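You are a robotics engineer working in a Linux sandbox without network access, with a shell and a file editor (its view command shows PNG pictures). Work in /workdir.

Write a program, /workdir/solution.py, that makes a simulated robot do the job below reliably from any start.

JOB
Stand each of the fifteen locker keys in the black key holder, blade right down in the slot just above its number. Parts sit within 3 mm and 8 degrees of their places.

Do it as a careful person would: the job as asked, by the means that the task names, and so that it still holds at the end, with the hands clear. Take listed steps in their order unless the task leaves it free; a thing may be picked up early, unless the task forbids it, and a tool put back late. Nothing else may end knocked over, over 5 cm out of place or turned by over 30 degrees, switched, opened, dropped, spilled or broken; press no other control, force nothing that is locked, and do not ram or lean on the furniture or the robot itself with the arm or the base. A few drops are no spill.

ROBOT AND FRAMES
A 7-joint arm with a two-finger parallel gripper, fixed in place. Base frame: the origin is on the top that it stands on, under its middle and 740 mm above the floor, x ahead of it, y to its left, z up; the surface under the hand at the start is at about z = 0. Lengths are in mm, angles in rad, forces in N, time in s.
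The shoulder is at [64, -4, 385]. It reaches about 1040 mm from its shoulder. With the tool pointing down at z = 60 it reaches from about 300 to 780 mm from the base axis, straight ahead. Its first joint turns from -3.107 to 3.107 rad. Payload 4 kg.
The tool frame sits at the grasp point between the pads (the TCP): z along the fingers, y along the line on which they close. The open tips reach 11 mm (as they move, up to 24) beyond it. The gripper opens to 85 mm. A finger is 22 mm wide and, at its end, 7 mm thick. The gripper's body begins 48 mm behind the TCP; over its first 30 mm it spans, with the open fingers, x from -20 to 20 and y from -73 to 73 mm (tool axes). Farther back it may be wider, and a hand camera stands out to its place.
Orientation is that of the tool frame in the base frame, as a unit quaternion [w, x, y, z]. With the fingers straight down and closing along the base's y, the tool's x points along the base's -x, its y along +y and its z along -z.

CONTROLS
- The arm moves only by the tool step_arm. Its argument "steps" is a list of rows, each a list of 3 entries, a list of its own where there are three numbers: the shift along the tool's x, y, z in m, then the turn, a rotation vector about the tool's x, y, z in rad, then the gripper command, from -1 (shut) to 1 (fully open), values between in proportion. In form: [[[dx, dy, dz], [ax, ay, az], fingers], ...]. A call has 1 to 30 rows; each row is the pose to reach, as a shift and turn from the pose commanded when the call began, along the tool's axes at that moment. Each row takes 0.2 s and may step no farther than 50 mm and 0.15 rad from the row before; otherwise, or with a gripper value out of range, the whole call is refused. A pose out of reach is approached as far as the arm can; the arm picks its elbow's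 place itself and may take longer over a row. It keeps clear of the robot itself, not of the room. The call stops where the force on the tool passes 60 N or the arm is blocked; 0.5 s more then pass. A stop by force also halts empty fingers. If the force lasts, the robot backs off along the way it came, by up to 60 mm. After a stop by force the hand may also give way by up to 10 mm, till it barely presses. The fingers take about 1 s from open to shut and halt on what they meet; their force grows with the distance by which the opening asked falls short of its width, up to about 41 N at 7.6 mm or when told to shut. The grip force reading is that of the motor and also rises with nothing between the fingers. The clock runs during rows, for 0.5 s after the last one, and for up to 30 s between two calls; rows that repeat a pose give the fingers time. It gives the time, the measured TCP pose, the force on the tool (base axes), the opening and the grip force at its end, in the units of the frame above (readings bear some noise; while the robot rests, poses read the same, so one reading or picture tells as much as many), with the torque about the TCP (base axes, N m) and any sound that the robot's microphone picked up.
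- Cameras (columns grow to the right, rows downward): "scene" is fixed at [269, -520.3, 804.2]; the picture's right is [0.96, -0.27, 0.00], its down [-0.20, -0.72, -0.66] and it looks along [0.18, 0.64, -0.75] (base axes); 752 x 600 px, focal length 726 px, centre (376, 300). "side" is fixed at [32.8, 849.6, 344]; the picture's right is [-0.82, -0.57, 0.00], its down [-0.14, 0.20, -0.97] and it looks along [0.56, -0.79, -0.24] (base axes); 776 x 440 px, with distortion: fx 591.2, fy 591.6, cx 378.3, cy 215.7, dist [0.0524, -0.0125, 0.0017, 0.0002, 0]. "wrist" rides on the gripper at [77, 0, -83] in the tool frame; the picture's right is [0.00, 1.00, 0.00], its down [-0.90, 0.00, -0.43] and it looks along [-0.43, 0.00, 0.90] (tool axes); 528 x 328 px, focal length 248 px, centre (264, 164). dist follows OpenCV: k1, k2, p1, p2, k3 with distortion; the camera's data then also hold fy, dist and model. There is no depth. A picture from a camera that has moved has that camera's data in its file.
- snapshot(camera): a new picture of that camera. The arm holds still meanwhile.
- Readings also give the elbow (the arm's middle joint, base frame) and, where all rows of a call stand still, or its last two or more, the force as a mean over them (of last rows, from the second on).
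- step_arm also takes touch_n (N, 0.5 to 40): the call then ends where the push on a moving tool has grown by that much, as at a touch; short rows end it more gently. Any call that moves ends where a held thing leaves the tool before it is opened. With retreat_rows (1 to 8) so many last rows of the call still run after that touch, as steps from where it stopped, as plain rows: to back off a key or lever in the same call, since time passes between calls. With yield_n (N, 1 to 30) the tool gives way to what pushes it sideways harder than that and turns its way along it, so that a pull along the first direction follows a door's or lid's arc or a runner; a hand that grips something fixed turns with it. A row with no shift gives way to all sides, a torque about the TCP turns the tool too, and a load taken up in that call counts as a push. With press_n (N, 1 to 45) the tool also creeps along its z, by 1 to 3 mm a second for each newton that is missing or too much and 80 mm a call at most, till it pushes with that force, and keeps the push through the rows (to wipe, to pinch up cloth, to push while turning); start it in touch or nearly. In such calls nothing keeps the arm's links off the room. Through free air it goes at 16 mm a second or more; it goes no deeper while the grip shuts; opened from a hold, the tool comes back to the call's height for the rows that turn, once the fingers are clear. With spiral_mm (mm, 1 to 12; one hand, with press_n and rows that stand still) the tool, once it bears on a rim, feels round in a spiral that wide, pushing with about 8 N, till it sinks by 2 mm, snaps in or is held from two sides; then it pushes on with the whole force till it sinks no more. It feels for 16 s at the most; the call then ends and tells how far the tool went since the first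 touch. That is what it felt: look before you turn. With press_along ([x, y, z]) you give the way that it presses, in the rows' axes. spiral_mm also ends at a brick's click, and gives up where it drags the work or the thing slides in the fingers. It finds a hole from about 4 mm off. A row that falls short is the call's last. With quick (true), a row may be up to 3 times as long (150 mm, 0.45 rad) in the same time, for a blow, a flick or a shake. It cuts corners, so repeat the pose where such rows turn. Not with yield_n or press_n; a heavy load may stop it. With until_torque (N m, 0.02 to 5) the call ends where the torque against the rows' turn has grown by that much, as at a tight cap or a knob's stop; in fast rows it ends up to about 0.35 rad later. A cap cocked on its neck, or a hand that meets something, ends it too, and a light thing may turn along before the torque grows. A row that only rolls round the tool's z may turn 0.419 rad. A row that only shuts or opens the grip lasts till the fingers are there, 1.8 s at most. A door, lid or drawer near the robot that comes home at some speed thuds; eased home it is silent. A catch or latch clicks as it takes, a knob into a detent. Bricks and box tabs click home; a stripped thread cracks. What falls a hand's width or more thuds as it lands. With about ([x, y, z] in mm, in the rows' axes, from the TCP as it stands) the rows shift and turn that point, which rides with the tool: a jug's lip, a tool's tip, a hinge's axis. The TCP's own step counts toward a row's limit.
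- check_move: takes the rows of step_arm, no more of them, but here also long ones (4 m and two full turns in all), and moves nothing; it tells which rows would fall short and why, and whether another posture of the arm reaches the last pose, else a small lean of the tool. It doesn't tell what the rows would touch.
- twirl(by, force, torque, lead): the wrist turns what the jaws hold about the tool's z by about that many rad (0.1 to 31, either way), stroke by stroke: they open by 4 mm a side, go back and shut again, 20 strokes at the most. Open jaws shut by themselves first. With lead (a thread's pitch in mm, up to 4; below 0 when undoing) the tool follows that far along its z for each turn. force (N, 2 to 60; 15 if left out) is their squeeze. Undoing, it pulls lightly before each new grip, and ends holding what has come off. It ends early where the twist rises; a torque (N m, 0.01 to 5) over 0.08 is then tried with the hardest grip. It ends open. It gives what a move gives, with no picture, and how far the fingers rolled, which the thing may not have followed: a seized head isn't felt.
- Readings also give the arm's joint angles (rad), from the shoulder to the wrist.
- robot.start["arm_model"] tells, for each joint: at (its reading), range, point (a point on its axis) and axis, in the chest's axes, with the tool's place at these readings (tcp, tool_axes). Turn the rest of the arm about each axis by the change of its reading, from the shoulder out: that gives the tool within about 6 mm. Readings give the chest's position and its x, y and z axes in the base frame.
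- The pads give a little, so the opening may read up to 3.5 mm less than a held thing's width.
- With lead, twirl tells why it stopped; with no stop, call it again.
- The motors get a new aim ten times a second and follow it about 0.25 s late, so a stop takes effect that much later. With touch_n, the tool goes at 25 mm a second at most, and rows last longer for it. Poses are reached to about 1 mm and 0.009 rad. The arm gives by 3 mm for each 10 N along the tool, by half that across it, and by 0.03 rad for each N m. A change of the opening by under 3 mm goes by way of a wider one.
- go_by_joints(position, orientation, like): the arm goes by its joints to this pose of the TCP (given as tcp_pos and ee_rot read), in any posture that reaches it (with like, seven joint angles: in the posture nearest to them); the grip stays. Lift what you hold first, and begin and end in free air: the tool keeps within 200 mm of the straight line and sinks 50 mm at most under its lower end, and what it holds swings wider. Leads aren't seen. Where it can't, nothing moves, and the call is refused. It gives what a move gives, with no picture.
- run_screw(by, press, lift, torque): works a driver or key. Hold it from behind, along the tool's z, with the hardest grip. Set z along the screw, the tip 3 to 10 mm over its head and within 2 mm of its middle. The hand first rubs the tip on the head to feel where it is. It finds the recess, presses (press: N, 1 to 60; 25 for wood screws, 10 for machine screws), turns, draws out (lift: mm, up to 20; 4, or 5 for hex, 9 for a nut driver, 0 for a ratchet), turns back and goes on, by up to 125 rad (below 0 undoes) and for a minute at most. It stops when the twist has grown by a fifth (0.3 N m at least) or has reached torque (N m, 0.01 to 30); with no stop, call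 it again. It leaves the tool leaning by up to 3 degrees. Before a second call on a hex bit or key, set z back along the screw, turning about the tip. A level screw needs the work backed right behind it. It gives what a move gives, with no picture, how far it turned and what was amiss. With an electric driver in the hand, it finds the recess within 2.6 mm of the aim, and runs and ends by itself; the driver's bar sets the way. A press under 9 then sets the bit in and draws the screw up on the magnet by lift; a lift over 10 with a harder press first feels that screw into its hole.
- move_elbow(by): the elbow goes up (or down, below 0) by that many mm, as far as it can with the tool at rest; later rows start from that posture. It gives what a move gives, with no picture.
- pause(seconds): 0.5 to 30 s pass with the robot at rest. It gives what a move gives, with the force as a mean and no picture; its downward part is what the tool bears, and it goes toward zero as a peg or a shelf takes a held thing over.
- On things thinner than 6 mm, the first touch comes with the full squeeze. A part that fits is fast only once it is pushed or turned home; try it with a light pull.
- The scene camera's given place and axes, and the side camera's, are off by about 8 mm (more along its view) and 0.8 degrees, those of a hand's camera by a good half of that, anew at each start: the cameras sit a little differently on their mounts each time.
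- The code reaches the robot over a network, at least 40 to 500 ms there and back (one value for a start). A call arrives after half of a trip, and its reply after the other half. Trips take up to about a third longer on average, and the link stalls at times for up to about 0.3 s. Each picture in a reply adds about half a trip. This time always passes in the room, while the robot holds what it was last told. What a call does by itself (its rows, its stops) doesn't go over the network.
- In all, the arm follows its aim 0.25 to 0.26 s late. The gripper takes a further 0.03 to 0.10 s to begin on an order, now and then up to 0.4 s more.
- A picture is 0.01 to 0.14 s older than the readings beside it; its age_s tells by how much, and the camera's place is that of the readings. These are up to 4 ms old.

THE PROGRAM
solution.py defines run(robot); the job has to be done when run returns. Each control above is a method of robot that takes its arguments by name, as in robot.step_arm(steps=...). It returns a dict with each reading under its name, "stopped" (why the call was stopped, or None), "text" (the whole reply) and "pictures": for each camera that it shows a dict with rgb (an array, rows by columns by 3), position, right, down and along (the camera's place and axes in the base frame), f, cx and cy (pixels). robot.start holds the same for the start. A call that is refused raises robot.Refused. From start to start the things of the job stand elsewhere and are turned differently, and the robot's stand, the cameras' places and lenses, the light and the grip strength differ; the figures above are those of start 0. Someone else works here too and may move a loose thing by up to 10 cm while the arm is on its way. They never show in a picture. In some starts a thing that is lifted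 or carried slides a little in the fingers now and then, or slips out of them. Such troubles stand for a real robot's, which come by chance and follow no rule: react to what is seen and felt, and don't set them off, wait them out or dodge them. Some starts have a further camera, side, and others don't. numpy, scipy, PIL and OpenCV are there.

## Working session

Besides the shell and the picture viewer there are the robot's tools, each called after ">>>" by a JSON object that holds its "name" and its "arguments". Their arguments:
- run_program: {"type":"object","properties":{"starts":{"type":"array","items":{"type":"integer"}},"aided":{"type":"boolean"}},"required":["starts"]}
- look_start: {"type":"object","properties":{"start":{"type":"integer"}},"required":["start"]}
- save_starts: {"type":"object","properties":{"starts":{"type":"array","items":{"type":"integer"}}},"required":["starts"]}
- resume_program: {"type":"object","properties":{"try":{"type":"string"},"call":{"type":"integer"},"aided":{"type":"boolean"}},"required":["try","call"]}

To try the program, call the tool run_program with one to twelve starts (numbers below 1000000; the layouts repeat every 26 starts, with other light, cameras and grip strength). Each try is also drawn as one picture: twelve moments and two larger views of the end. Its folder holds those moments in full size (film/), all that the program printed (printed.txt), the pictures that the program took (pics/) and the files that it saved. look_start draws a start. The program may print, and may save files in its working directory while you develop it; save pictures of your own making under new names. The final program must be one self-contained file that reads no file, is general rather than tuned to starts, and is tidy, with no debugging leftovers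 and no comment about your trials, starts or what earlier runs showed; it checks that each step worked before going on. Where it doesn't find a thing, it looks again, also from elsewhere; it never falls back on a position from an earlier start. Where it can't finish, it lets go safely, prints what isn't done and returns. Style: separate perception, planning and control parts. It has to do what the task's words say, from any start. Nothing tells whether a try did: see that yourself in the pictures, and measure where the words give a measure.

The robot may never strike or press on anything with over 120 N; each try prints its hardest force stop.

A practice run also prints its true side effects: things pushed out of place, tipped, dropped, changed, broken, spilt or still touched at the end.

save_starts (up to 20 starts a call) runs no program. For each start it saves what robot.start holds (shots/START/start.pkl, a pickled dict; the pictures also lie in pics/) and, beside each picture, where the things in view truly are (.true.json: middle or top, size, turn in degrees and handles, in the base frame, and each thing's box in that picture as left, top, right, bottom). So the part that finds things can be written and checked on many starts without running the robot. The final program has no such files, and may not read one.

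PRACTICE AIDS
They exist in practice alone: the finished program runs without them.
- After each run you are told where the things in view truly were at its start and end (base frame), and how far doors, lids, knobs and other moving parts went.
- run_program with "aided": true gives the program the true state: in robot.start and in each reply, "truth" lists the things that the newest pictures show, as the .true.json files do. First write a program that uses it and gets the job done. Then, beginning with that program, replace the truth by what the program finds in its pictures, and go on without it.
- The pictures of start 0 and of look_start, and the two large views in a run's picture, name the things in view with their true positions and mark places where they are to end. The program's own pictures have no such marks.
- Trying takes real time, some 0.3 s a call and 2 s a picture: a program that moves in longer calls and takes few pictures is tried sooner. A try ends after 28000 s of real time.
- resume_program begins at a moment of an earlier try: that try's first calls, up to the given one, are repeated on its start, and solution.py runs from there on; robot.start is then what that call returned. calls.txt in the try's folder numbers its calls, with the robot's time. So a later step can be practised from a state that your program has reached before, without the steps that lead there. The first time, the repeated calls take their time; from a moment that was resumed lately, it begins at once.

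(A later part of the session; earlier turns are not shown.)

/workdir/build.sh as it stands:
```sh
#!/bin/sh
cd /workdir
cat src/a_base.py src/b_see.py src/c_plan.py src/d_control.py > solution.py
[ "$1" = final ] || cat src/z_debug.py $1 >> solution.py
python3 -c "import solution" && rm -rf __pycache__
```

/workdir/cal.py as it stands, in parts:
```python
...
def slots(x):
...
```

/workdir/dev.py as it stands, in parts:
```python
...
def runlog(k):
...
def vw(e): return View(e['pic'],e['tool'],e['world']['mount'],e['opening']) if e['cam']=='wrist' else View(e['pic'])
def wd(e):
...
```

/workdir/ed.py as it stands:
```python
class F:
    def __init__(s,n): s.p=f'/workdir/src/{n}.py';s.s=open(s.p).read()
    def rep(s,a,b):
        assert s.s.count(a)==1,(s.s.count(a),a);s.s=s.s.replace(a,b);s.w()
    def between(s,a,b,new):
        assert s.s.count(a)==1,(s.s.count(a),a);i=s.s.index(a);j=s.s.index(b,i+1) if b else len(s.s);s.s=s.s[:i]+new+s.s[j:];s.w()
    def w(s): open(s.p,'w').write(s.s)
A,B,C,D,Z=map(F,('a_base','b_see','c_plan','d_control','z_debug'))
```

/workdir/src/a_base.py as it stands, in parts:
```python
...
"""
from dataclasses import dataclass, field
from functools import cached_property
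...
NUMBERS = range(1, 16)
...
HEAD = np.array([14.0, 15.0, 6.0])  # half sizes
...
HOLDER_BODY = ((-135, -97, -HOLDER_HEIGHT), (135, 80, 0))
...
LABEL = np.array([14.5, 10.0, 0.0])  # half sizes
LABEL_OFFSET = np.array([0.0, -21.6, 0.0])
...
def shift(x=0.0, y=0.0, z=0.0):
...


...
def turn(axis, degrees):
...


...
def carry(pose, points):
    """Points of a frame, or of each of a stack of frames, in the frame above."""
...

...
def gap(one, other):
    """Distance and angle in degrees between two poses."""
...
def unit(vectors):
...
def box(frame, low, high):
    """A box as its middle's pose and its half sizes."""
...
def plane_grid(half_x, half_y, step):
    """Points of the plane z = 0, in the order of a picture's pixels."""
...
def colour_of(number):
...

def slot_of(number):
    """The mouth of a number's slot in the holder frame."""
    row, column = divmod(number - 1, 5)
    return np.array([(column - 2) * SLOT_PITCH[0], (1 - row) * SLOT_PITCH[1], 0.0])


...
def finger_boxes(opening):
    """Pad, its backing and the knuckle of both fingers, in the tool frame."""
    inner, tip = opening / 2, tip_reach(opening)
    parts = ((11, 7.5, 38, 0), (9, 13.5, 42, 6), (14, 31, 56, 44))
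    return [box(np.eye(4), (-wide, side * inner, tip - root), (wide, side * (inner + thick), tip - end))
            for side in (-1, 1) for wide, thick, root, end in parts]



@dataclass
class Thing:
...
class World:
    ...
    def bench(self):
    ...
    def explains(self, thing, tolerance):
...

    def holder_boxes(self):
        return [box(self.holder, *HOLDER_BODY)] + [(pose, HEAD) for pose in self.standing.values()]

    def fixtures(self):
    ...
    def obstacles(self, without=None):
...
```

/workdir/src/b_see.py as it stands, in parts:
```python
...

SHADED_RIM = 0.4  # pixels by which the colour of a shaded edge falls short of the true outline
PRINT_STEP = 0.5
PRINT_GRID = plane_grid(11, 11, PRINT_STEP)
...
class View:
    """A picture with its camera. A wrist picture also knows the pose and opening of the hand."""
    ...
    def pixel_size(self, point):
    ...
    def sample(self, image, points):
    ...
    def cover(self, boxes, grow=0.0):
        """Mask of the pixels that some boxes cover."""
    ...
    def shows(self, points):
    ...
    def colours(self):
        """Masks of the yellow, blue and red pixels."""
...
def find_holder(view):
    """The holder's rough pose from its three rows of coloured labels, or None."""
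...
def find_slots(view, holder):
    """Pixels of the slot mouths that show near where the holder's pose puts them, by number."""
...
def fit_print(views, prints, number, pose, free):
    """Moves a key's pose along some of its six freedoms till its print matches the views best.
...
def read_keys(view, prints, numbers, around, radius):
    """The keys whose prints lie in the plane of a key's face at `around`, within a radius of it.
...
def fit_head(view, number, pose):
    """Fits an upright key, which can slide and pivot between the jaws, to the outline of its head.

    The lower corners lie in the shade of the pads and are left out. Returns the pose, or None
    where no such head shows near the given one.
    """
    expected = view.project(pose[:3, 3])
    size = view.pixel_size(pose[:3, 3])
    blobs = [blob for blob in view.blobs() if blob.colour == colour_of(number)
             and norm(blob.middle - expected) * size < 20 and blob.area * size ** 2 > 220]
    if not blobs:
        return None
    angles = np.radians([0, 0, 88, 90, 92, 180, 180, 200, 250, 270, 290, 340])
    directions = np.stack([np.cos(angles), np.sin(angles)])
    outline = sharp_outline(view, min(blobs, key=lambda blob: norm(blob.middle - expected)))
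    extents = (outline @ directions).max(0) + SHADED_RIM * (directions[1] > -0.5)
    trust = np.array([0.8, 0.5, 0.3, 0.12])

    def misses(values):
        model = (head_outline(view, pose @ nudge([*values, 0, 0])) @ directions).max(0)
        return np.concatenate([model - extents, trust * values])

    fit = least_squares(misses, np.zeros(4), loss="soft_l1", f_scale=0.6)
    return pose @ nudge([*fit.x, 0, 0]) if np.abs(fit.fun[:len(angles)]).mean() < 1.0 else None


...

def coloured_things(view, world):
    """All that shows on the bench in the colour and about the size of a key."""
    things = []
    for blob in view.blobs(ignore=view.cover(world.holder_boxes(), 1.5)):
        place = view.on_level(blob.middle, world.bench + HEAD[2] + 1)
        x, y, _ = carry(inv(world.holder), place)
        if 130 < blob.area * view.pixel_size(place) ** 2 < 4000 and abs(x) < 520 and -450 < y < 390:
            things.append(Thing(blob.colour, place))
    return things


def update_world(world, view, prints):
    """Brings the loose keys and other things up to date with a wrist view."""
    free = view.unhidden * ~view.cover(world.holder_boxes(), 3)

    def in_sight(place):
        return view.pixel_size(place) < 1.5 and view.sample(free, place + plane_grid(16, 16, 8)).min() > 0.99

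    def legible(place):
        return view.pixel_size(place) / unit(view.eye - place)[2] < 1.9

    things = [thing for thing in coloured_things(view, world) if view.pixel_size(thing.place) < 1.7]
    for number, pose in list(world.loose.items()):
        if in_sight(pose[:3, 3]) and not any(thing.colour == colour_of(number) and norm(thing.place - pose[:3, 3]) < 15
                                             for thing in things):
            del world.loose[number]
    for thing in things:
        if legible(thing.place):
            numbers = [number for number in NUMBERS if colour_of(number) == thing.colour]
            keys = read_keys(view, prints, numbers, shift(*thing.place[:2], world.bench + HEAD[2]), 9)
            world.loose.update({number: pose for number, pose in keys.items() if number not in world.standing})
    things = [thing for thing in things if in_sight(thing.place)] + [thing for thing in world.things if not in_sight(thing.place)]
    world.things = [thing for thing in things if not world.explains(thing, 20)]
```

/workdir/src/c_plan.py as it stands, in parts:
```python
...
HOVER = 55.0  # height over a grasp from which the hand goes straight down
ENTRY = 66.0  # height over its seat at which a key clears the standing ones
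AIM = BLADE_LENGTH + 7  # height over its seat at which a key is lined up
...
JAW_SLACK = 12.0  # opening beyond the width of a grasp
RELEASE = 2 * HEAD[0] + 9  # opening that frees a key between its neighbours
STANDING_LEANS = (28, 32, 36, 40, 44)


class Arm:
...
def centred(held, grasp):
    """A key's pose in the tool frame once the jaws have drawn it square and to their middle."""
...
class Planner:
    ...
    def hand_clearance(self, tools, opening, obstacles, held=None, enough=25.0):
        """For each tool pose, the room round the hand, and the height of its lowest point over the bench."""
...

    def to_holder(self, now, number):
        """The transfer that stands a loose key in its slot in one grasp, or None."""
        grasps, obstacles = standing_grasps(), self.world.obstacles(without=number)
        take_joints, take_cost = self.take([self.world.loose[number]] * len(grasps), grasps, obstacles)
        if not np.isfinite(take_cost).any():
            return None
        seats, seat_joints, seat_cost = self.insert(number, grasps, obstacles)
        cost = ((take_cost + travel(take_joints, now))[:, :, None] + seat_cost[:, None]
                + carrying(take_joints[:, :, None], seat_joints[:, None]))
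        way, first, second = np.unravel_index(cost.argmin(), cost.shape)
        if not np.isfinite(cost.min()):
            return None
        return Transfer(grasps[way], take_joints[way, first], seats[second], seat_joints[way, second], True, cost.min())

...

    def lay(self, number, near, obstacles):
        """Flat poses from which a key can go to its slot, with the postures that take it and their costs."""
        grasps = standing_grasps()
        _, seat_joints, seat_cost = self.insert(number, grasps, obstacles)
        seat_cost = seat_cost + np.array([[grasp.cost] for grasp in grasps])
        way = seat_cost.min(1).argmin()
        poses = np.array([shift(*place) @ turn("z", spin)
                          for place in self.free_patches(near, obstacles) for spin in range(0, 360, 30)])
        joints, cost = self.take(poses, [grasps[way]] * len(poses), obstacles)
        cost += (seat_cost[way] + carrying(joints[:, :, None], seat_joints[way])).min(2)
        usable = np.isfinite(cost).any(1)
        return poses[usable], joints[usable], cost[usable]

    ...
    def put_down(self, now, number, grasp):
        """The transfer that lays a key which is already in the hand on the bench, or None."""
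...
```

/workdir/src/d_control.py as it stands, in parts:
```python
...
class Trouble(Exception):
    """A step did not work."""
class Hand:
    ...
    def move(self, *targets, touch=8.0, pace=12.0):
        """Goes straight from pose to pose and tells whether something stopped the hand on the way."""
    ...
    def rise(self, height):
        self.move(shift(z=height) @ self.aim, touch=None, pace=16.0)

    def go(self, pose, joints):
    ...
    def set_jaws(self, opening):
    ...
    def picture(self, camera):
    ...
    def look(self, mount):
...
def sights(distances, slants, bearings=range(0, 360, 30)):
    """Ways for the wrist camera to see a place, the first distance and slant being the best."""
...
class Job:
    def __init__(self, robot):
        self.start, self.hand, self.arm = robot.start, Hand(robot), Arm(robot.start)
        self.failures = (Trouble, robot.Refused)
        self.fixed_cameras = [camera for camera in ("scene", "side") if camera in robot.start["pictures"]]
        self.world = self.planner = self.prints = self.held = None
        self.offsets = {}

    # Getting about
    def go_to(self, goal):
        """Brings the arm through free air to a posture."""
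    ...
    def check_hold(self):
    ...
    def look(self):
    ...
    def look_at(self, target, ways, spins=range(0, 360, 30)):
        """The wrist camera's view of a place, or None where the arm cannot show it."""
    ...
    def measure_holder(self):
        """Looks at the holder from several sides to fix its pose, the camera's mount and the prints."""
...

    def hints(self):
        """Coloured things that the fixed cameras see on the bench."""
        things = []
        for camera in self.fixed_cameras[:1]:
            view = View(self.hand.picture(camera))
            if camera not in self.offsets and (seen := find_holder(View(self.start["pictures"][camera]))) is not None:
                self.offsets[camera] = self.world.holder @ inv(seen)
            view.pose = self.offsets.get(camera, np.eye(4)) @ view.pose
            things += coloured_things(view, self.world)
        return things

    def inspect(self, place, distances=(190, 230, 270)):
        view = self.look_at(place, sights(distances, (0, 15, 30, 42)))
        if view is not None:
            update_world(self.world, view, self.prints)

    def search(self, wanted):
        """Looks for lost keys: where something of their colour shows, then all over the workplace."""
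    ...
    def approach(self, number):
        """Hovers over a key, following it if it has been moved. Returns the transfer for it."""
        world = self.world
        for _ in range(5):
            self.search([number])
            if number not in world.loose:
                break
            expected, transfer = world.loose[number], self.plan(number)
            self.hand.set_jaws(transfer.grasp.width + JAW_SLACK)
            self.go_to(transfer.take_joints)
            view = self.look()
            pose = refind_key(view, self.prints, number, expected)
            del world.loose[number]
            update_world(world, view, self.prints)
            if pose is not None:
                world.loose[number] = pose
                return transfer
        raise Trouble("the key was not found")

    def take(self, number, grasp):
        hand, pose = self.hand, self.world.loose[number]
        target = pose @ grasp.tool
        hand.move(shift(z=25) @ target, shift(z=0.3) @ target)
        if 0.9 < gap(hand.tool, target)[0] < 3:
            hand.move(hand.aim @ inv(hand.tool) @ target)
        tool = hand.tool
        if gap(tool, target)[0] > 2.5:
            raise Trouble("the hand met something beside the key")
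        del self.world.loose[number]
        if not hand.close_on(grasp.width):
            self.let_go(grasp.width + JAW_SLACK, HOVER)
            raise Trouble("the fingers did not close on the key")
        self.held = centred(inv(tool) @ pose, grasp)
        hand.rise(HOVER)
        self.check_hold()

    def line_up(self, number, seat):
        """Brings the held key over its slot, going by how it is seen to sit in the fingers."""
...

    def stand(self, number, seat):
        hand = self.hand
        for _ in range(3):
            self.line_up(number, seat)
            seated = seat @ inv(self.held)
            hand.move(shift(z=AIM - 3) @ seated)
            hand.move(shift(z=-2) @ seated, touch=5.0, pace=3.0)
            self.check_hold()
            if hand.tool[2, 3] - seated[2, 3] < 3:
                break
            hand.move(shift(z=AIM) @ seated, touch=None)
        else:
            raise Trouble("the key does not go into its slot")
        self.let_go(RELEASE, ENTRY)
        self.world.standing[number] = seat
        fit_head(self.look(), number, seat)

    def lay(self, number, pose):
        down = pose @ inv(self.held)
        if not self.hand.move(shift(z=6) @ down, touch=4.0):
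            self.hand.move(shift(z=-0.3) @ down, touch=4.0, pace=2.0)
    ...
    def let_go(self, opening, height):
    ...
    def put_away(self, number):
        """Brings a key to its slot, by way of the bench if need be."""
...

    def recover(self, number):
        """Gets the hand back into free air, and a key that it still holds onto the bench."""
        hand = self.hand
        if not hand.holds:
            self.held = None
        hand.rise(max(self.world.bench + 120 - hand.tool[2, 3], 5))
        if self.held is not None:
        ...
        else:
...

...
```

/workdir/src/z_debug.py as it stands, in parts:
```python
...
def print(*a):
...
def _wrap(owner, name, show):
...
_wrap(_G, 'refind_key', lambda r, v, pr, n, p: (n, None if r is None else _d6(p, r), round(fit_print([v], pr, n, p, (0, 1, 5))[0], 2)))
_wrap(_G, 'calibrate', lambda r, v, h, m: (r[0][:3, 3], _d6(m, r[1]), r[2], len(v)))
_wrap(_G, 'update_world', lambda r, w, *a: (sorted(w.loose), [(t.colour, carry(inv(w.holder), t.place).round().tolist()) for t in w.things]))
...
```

View /workdir/pics/a.png

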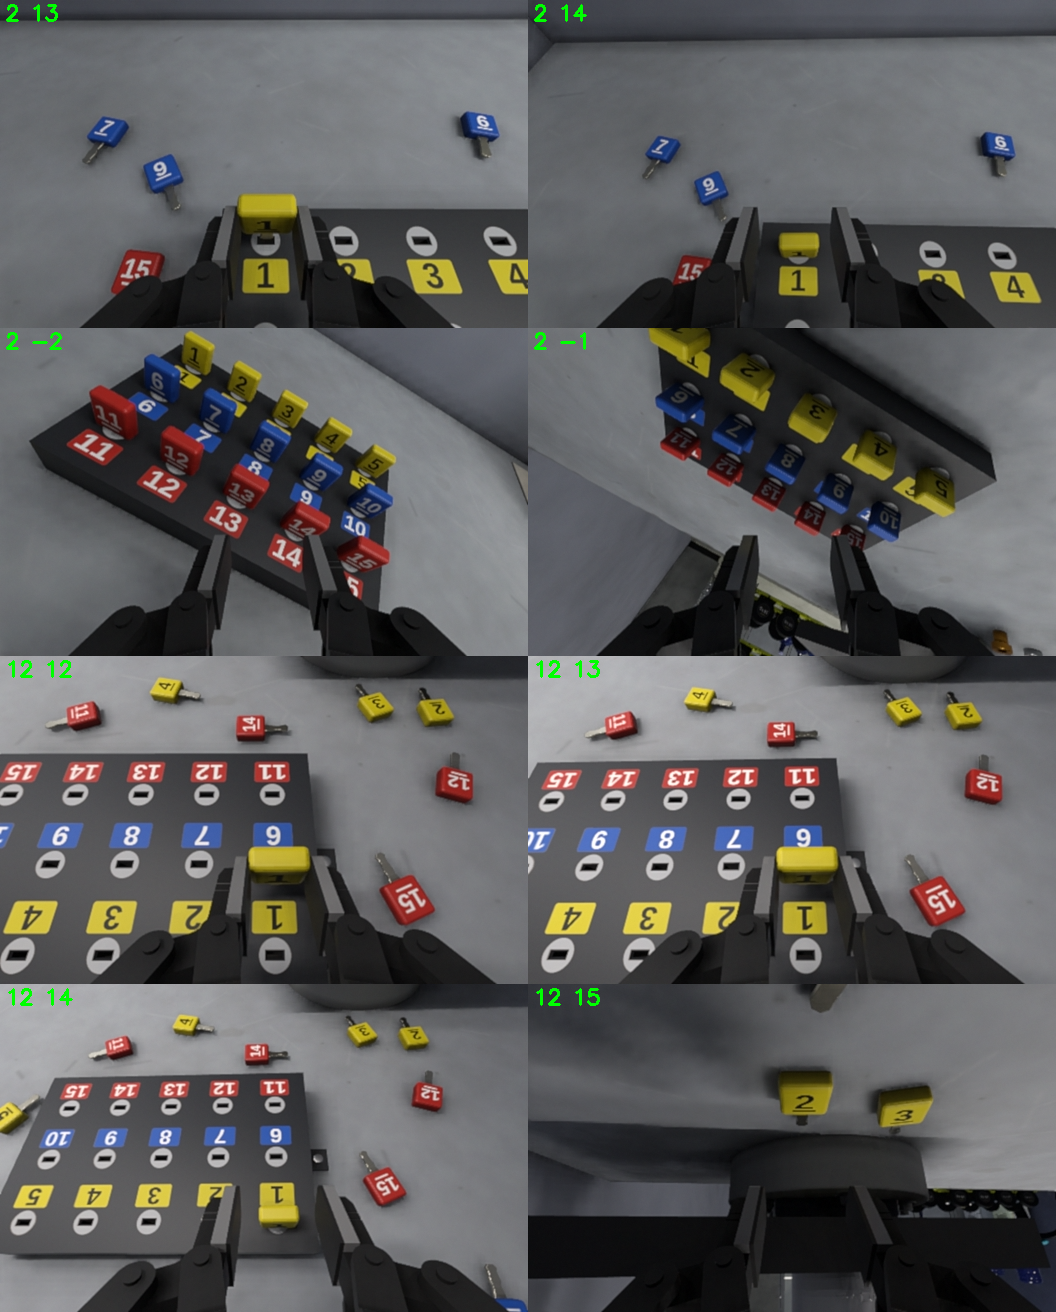

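```bash
cd /workdir && cp -r src src_v1 && python3 - <<'E'
from ed import *
A.rep('''for side in (-1, 1) for wide, thick, root, end in parts]



''','''for side in (-1, 1) for wide, thick, root, end in parts]


''')
A.rep('''    def holder_boxes(self):
        return [box(self.holder, *HOLDER_BODY)] + [(pose, HEAD) for pose in self.standing.values()]
''','''    def heads(self):
        return [(pose, HEAD) for pose in self.standing.values()]

    def labels(self):
        return [(self.holder @ shift(*slot_of(number) + LABEL_OFFSET), LABEL) for number in NUMBERS]

    def holder_boxes(self):
        return [box(self.holder, *HOLDER_BODY)] + self.heads()
''')
B.rep('''SHADED_RIM = 0.4''','''SHADED_RIM = 0.4''')
B.rep('''+ SHADED_RIM * (directions[1] > -0.5)''','''+ SHADED_RIM * np.round(1 + directions[1])''')
B.rep('''def coloured_things(view, world):''','''def fills_seat(view, world, number, seat):
    """Whether a key's colour fills the place of its head over the slot and spreads no farther."""
    colour = view.colours[colour_of(number)]
    inside = view.cover([(seat, HEAD)], -2)
    around = view.cover([(seat, HEAD)], 11) & ~view.cover([(seat, HEAD)] + world.heads() + world.labels(), 3)
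    return colour[inside].sum() > 0.6 * inside.sum() and colour[around].sum() < 0.1 * around.sum()


def reads_seated(view, prints, number, seat):
    """Whether the print of this number, and of no other, shows where that of a key right down would."""
    facing = unit(view.eye - seat[:3, 3]) @ seat[:3, 2]
    seat = seat if facing > 0 else seat @ turn("y", 180)
    if abs(facing) < 0.35 or not view.shows(carry(seat, PRINT_GRID + (0, 0, HEAD[2]))):
        return False
    fits = {other: fit_print([view], prints, other, seat, (0, 1)) for other in numbers_of(colour_of(number))}
    score, pose = fits.pop(number)
    return score > max(0.7, *(rival for rival, _ in fits.values())) and gap(seat, pose)[0] < 3


def coloured_things(view, world):''')
A.rep('''def slot_of(number):''','''def numbers_of(colour):
    return [number for number in NUMBERS if colour_of(number) == colour]


def slot_of(number):''')
B.rep('''            numbers = [number for number in NUMBERS if colour_of(number) == thing.colour]
            keys = read_keys(view, prints, numbers, shift''','''            keys = read_keys(view, prints, numbers_of(thing.colour), shift''')
B.rep('''    def in_sight(place):
        return view.pixel_size(place) < 1.5 and view.sample(free, place + plane_grid(16, 16, 8)).min() > 0.99

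    def legible(place):
        return view.pixel_size(place) / unit(view.eye - place)[2] < 1.9
''','''    def legible(place):
        return 0 < view.pixel_size(place) / unit(view.eye - place)[2] < 1.9

    def in_sight(place):
        return (view.pixel_size(place) < 1.5 and unit(view.eye - place)[2] > 0.35
                and view.sample(free, place + plane_grid(16, 16, 8)).min() > 0.99)
''')
C.rep('''    def to_holder(self, now, number):''','''    def can_take(self, number, grasp):
        """Whether there is still room for the fingers round a key."""
        tool = self.world.loose[number] @ grasp.tool
        return self.hand_clearance(tool[None], grasp.width + JAW_SLACK, self.world.obstacles(without=number))[0][0] > 0.5

    def to_holder(self, now, number):''')
C.rep('''STANDING_LEANS = (28, 32, 36, 40, 44)
''','''STANDING_LEANS = (28, 32, 36, 40, 44)
SEEK = ((0, 0), (0, 0), (0, 1.4), (0, -1.4), (1.8, 0), (-1.8, 0))  # along and across a slot, for a blade that misses it
''')
D.rep('''        self.move(shift(z=height) @ self.aim, touch=None, pace=16.0)
''','''        target = shift(z=height) @ self.aim
        if self.move(target, touch=None, pace=16.0) and self.move(target):
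            raise Trouble("the hand was stopped as it rose")
''')
D.rep('''self.world = self.planner = self.prints = self.held = None
        self.offsets = {}
''','''self.world = self.planner = self.prints = self.grasp = self.held = None
''')
D.between('''    def hints(self):''','''    def inspect(self''','''    def hints(self):
        """Coloured things that the scene camera, set right by how it saw the holder, shows on the bench."""
        view, seen = View(self.hand.picture("scene")), find_holder(View(self.start["pictures"]["scene"]))
        if seen is not None:
            view.pose = self.world.holder @ inv(seen) @ view.pose
        return coloured_things(view, self.world)

''')
D.rep('''                world.loose[number] = pose
                return transfer
''','''                world.loose[number] = pose
                world.things = [thing for thing in world.things if not world.explains(thing, 20)]
                if self.planner.can_take(number, transfer.grasp):
                    return transfer
''')
D.rep('''        self.held = centred(inv(tool) @ pose, grasp)
''','''        self.grasp, self.held = grasp, centred(inv(tool) @ pose, grasp)
''')
D.between('''    def stand(self, number, seat):''','''    def lay(self''','''    def stand(self, number, seat):
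        """Feels the held key down into its slot and lets go of it there."""
        hand = self.hand
        for along, across in SEEK:
            self.line_up(number, seat)
            seated = seat @ shift(along, 0, across) @ inv(self.held)
            hand.move(shift(z=AIM - 3) @ seated)
            self.check_hold()
            hand.move(shift(z=-2) @ seated, touch=5.0, pace=3.0)
            if hand.tool[2, 3] - seated[2, 3] < 3 or not hand.holds:
                break
            hand.move(shift(z=AIM) @ seated, touch=None)
        else:
            raise Trouble("the key does not go into its slot")
        self.let_go(RELEASE, ENTRY)
        if not fills_seat(self.look(), self.world, number, seat):
            raise Trouble("the key does not stand in its slot")
        self.world.standing[number] = seat

''')
D.between('''    def recover(self, number):''',None,'''    def back_off(self):
        """Raises the hand into free air."""
        hand = self.hand
        hand.rise(max(self.world.bench + 120 - hand.tool[2, 3], 5))
        if not hand.holds:
            self.held = None
            hand.set_jaws(70)

    def recover(self, number):
        """Gets the hand back into free air, and a key that it still holds onto the bench."""
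        for _ in range(3):
            try:
                self.back_off()
                if self.held is None:
                    return
                self.held = inv(self.grasp.tool)
                transfer = self.planner.put_down(self.hand.joints, number, self.grasp)
                if transfer is None:
                    raise Trouble("there is no place to lay the key down")
                self.go_to(transfer.goal_joints)
                return self.lay(number, transfer.goal)
            except self.failures as failure:
                print(f"Key {number}: {failure}")
        self.release()

    def release(self):
        """Lowers a key that is still held till it touches, and lets go of it there."""
        if self.hand.holds:
            self.hand.move(shift(z=self.world.bench - self.hand.tool[2, 3]) @ self.hand.aim, touch=4.0, pace=5.0)
            self.let_go(self.hand.opening + JAW_SLACK, 2 * HOVER)

    # The whole job

    def review(self):
        """Reads the standing keys from aside. Forgets those whose slot is empty and returns those in doubt."""
        world = self.world
        doubtful = set(world.standing)
        for slants, middles in (((45, 35), (8,)), ((45, 35), NUMBERS), ((30, 55), NUMBERS)):
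            for middle in middles:
                if middle not in doubtful:
                    continue
                view = self.look_at(world.standing[middle][:3, 3], sights((210, 250), slants, (270, 240, 300, 90, 60, 120)))
                if view is None:
                    continue
                doubtful -= {number for number in doubtful if reads_seated(view, self.prints, number, world.standing[number])}
                for number in doubtful & set(find_slots(view, world.holder)):
                    doubtful.remove(number)
                    del world.standing[number]
        return doubtful

    def work(self):
        for view in self.measure_holder():
            update_world(self.world, view, self.prints)
        self.search(NUMBERS)
        for _ in range(4):
            for number in NUMBERS:
                for _ in range(2):
                    if number in self.world.standing:
                        break
                    try:
                        self.put_away(number)
                    except self.failures as failure:
                        print(f"Key {number}: {failure}")
                        self.recover(number)
            doubtful = self.review()
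            self.done = set(self.world.standing) - doubtful
            if len(self.world.standing) == len(NUMBERS):
                break
        self.back_off()


def run(robot):
    job = Job(robot)
    try:
        job.work()
    except job.failures as failure:
        print(f"Stopped: {failure}")
        with suppress(*job.failures):
            job.release()
    left = [number for number in NUMBERS if number not in job.done]
    print(f"Not done: keys {left} were not seen to stand in their slots." if left else "All keys stand in their slots.")
''')
D.rep('''self.grasp = self.held = None
''','''self.grasp = self.held = None
        self.done = set()
''')
A.rep('from dataclasses','from contextlib import suppress\nfrom dataclasses')
Z.rep('''_wrap(_G, 'calibrate',''','''_wrap(_G, 'fills_seat', lambda r, v, w, n, s: (n, r))
_wrap(Job, 'review', lambda r, j: r)
_wrap(_G, 'calibrate',''')
E
cat > rep.sh <<'E'
#!/bin/sh
for P in /workdir/runs/$(printf %03d $1)_*/; do echo "== $P $(grep real $P/printed.txt) rim $(grep -E 'seat err.* (1[0-9]|2[0-9])\.' $P/dbg.txt | wc -l) ins $(grep -c 'seat err' $P/dbg.txt)"; grep -nE '^[A-Z]|REFUSED|Error|None|heard|^review' $P/dbg.txt | cut -c1-${2:-150}; done
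E
./build.sh && python3 - <<'E'
from dev import *
# offline: fills_seat after release, reads_seated in final views, tip error
for k in (2,3,12):
    R=runlog(k);L=R['log'];seen=set();out=[]
    for i,e in enumerate(L):
        if e['world'] and e['cam']=='wrist':
            for n in set(e['world']['standing'])-seen:
                seen.add(n);w=wd(e);seat=w.standing[n];v=vw(e)
                c=v.colours[colour_of(n)];ins=v.cover([(seat,HEAD)],-2);ar=v.cover([(seat,HEAD)],11)&~v.cover(w.heads()+w.labels(),3)
                out.append(f'{n}:{c[ins].mean():.2f}/{c[ar].mean():.2f}')
    print(k,*out)
    if k!=12:
        for e in L[-2:]:
            print([n for n in NUMBERS if not reads_seated(vw(e),R['prints'],n,e['world']['standing'][n])], list(find_slots(vw(e),e['world']['holder'])))
E
```

```text
2 1:1.00/0.00 2:1.00/0.00 6:0.98/0.00 7:0.98/0.00 8:0.91/0.00 9:0.91/0.00 10:0.89/0.00 11:0.98/0.00 12:0.99/0.00 13:0.91/0.00 14:0.95/0.00 15:0.90/0.00 3:1.00/0.00 4:1.00/0.00 5:1.00/0.00
[14, 15] []
[1, 5, 15] []
3 1:1.00/0.00 2:1.00/0.00 3:1.00/0.00 6:0.92/0.00 7:0.94/0.00 8:0.93/0.00 9:0.91/0.00 10:0.89/0.00 11:0.97/0.00 12:0.90/0.00 13:0.89/0.00 14:0.97/0.00 15:0.92/0.00 4:1.00/0.00 5:1.00/0.00
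[14, 15] []
[1, 3, 15] []
12 1:1.00/0.00 2:1.00/0.00 3:1.00/0.00
```

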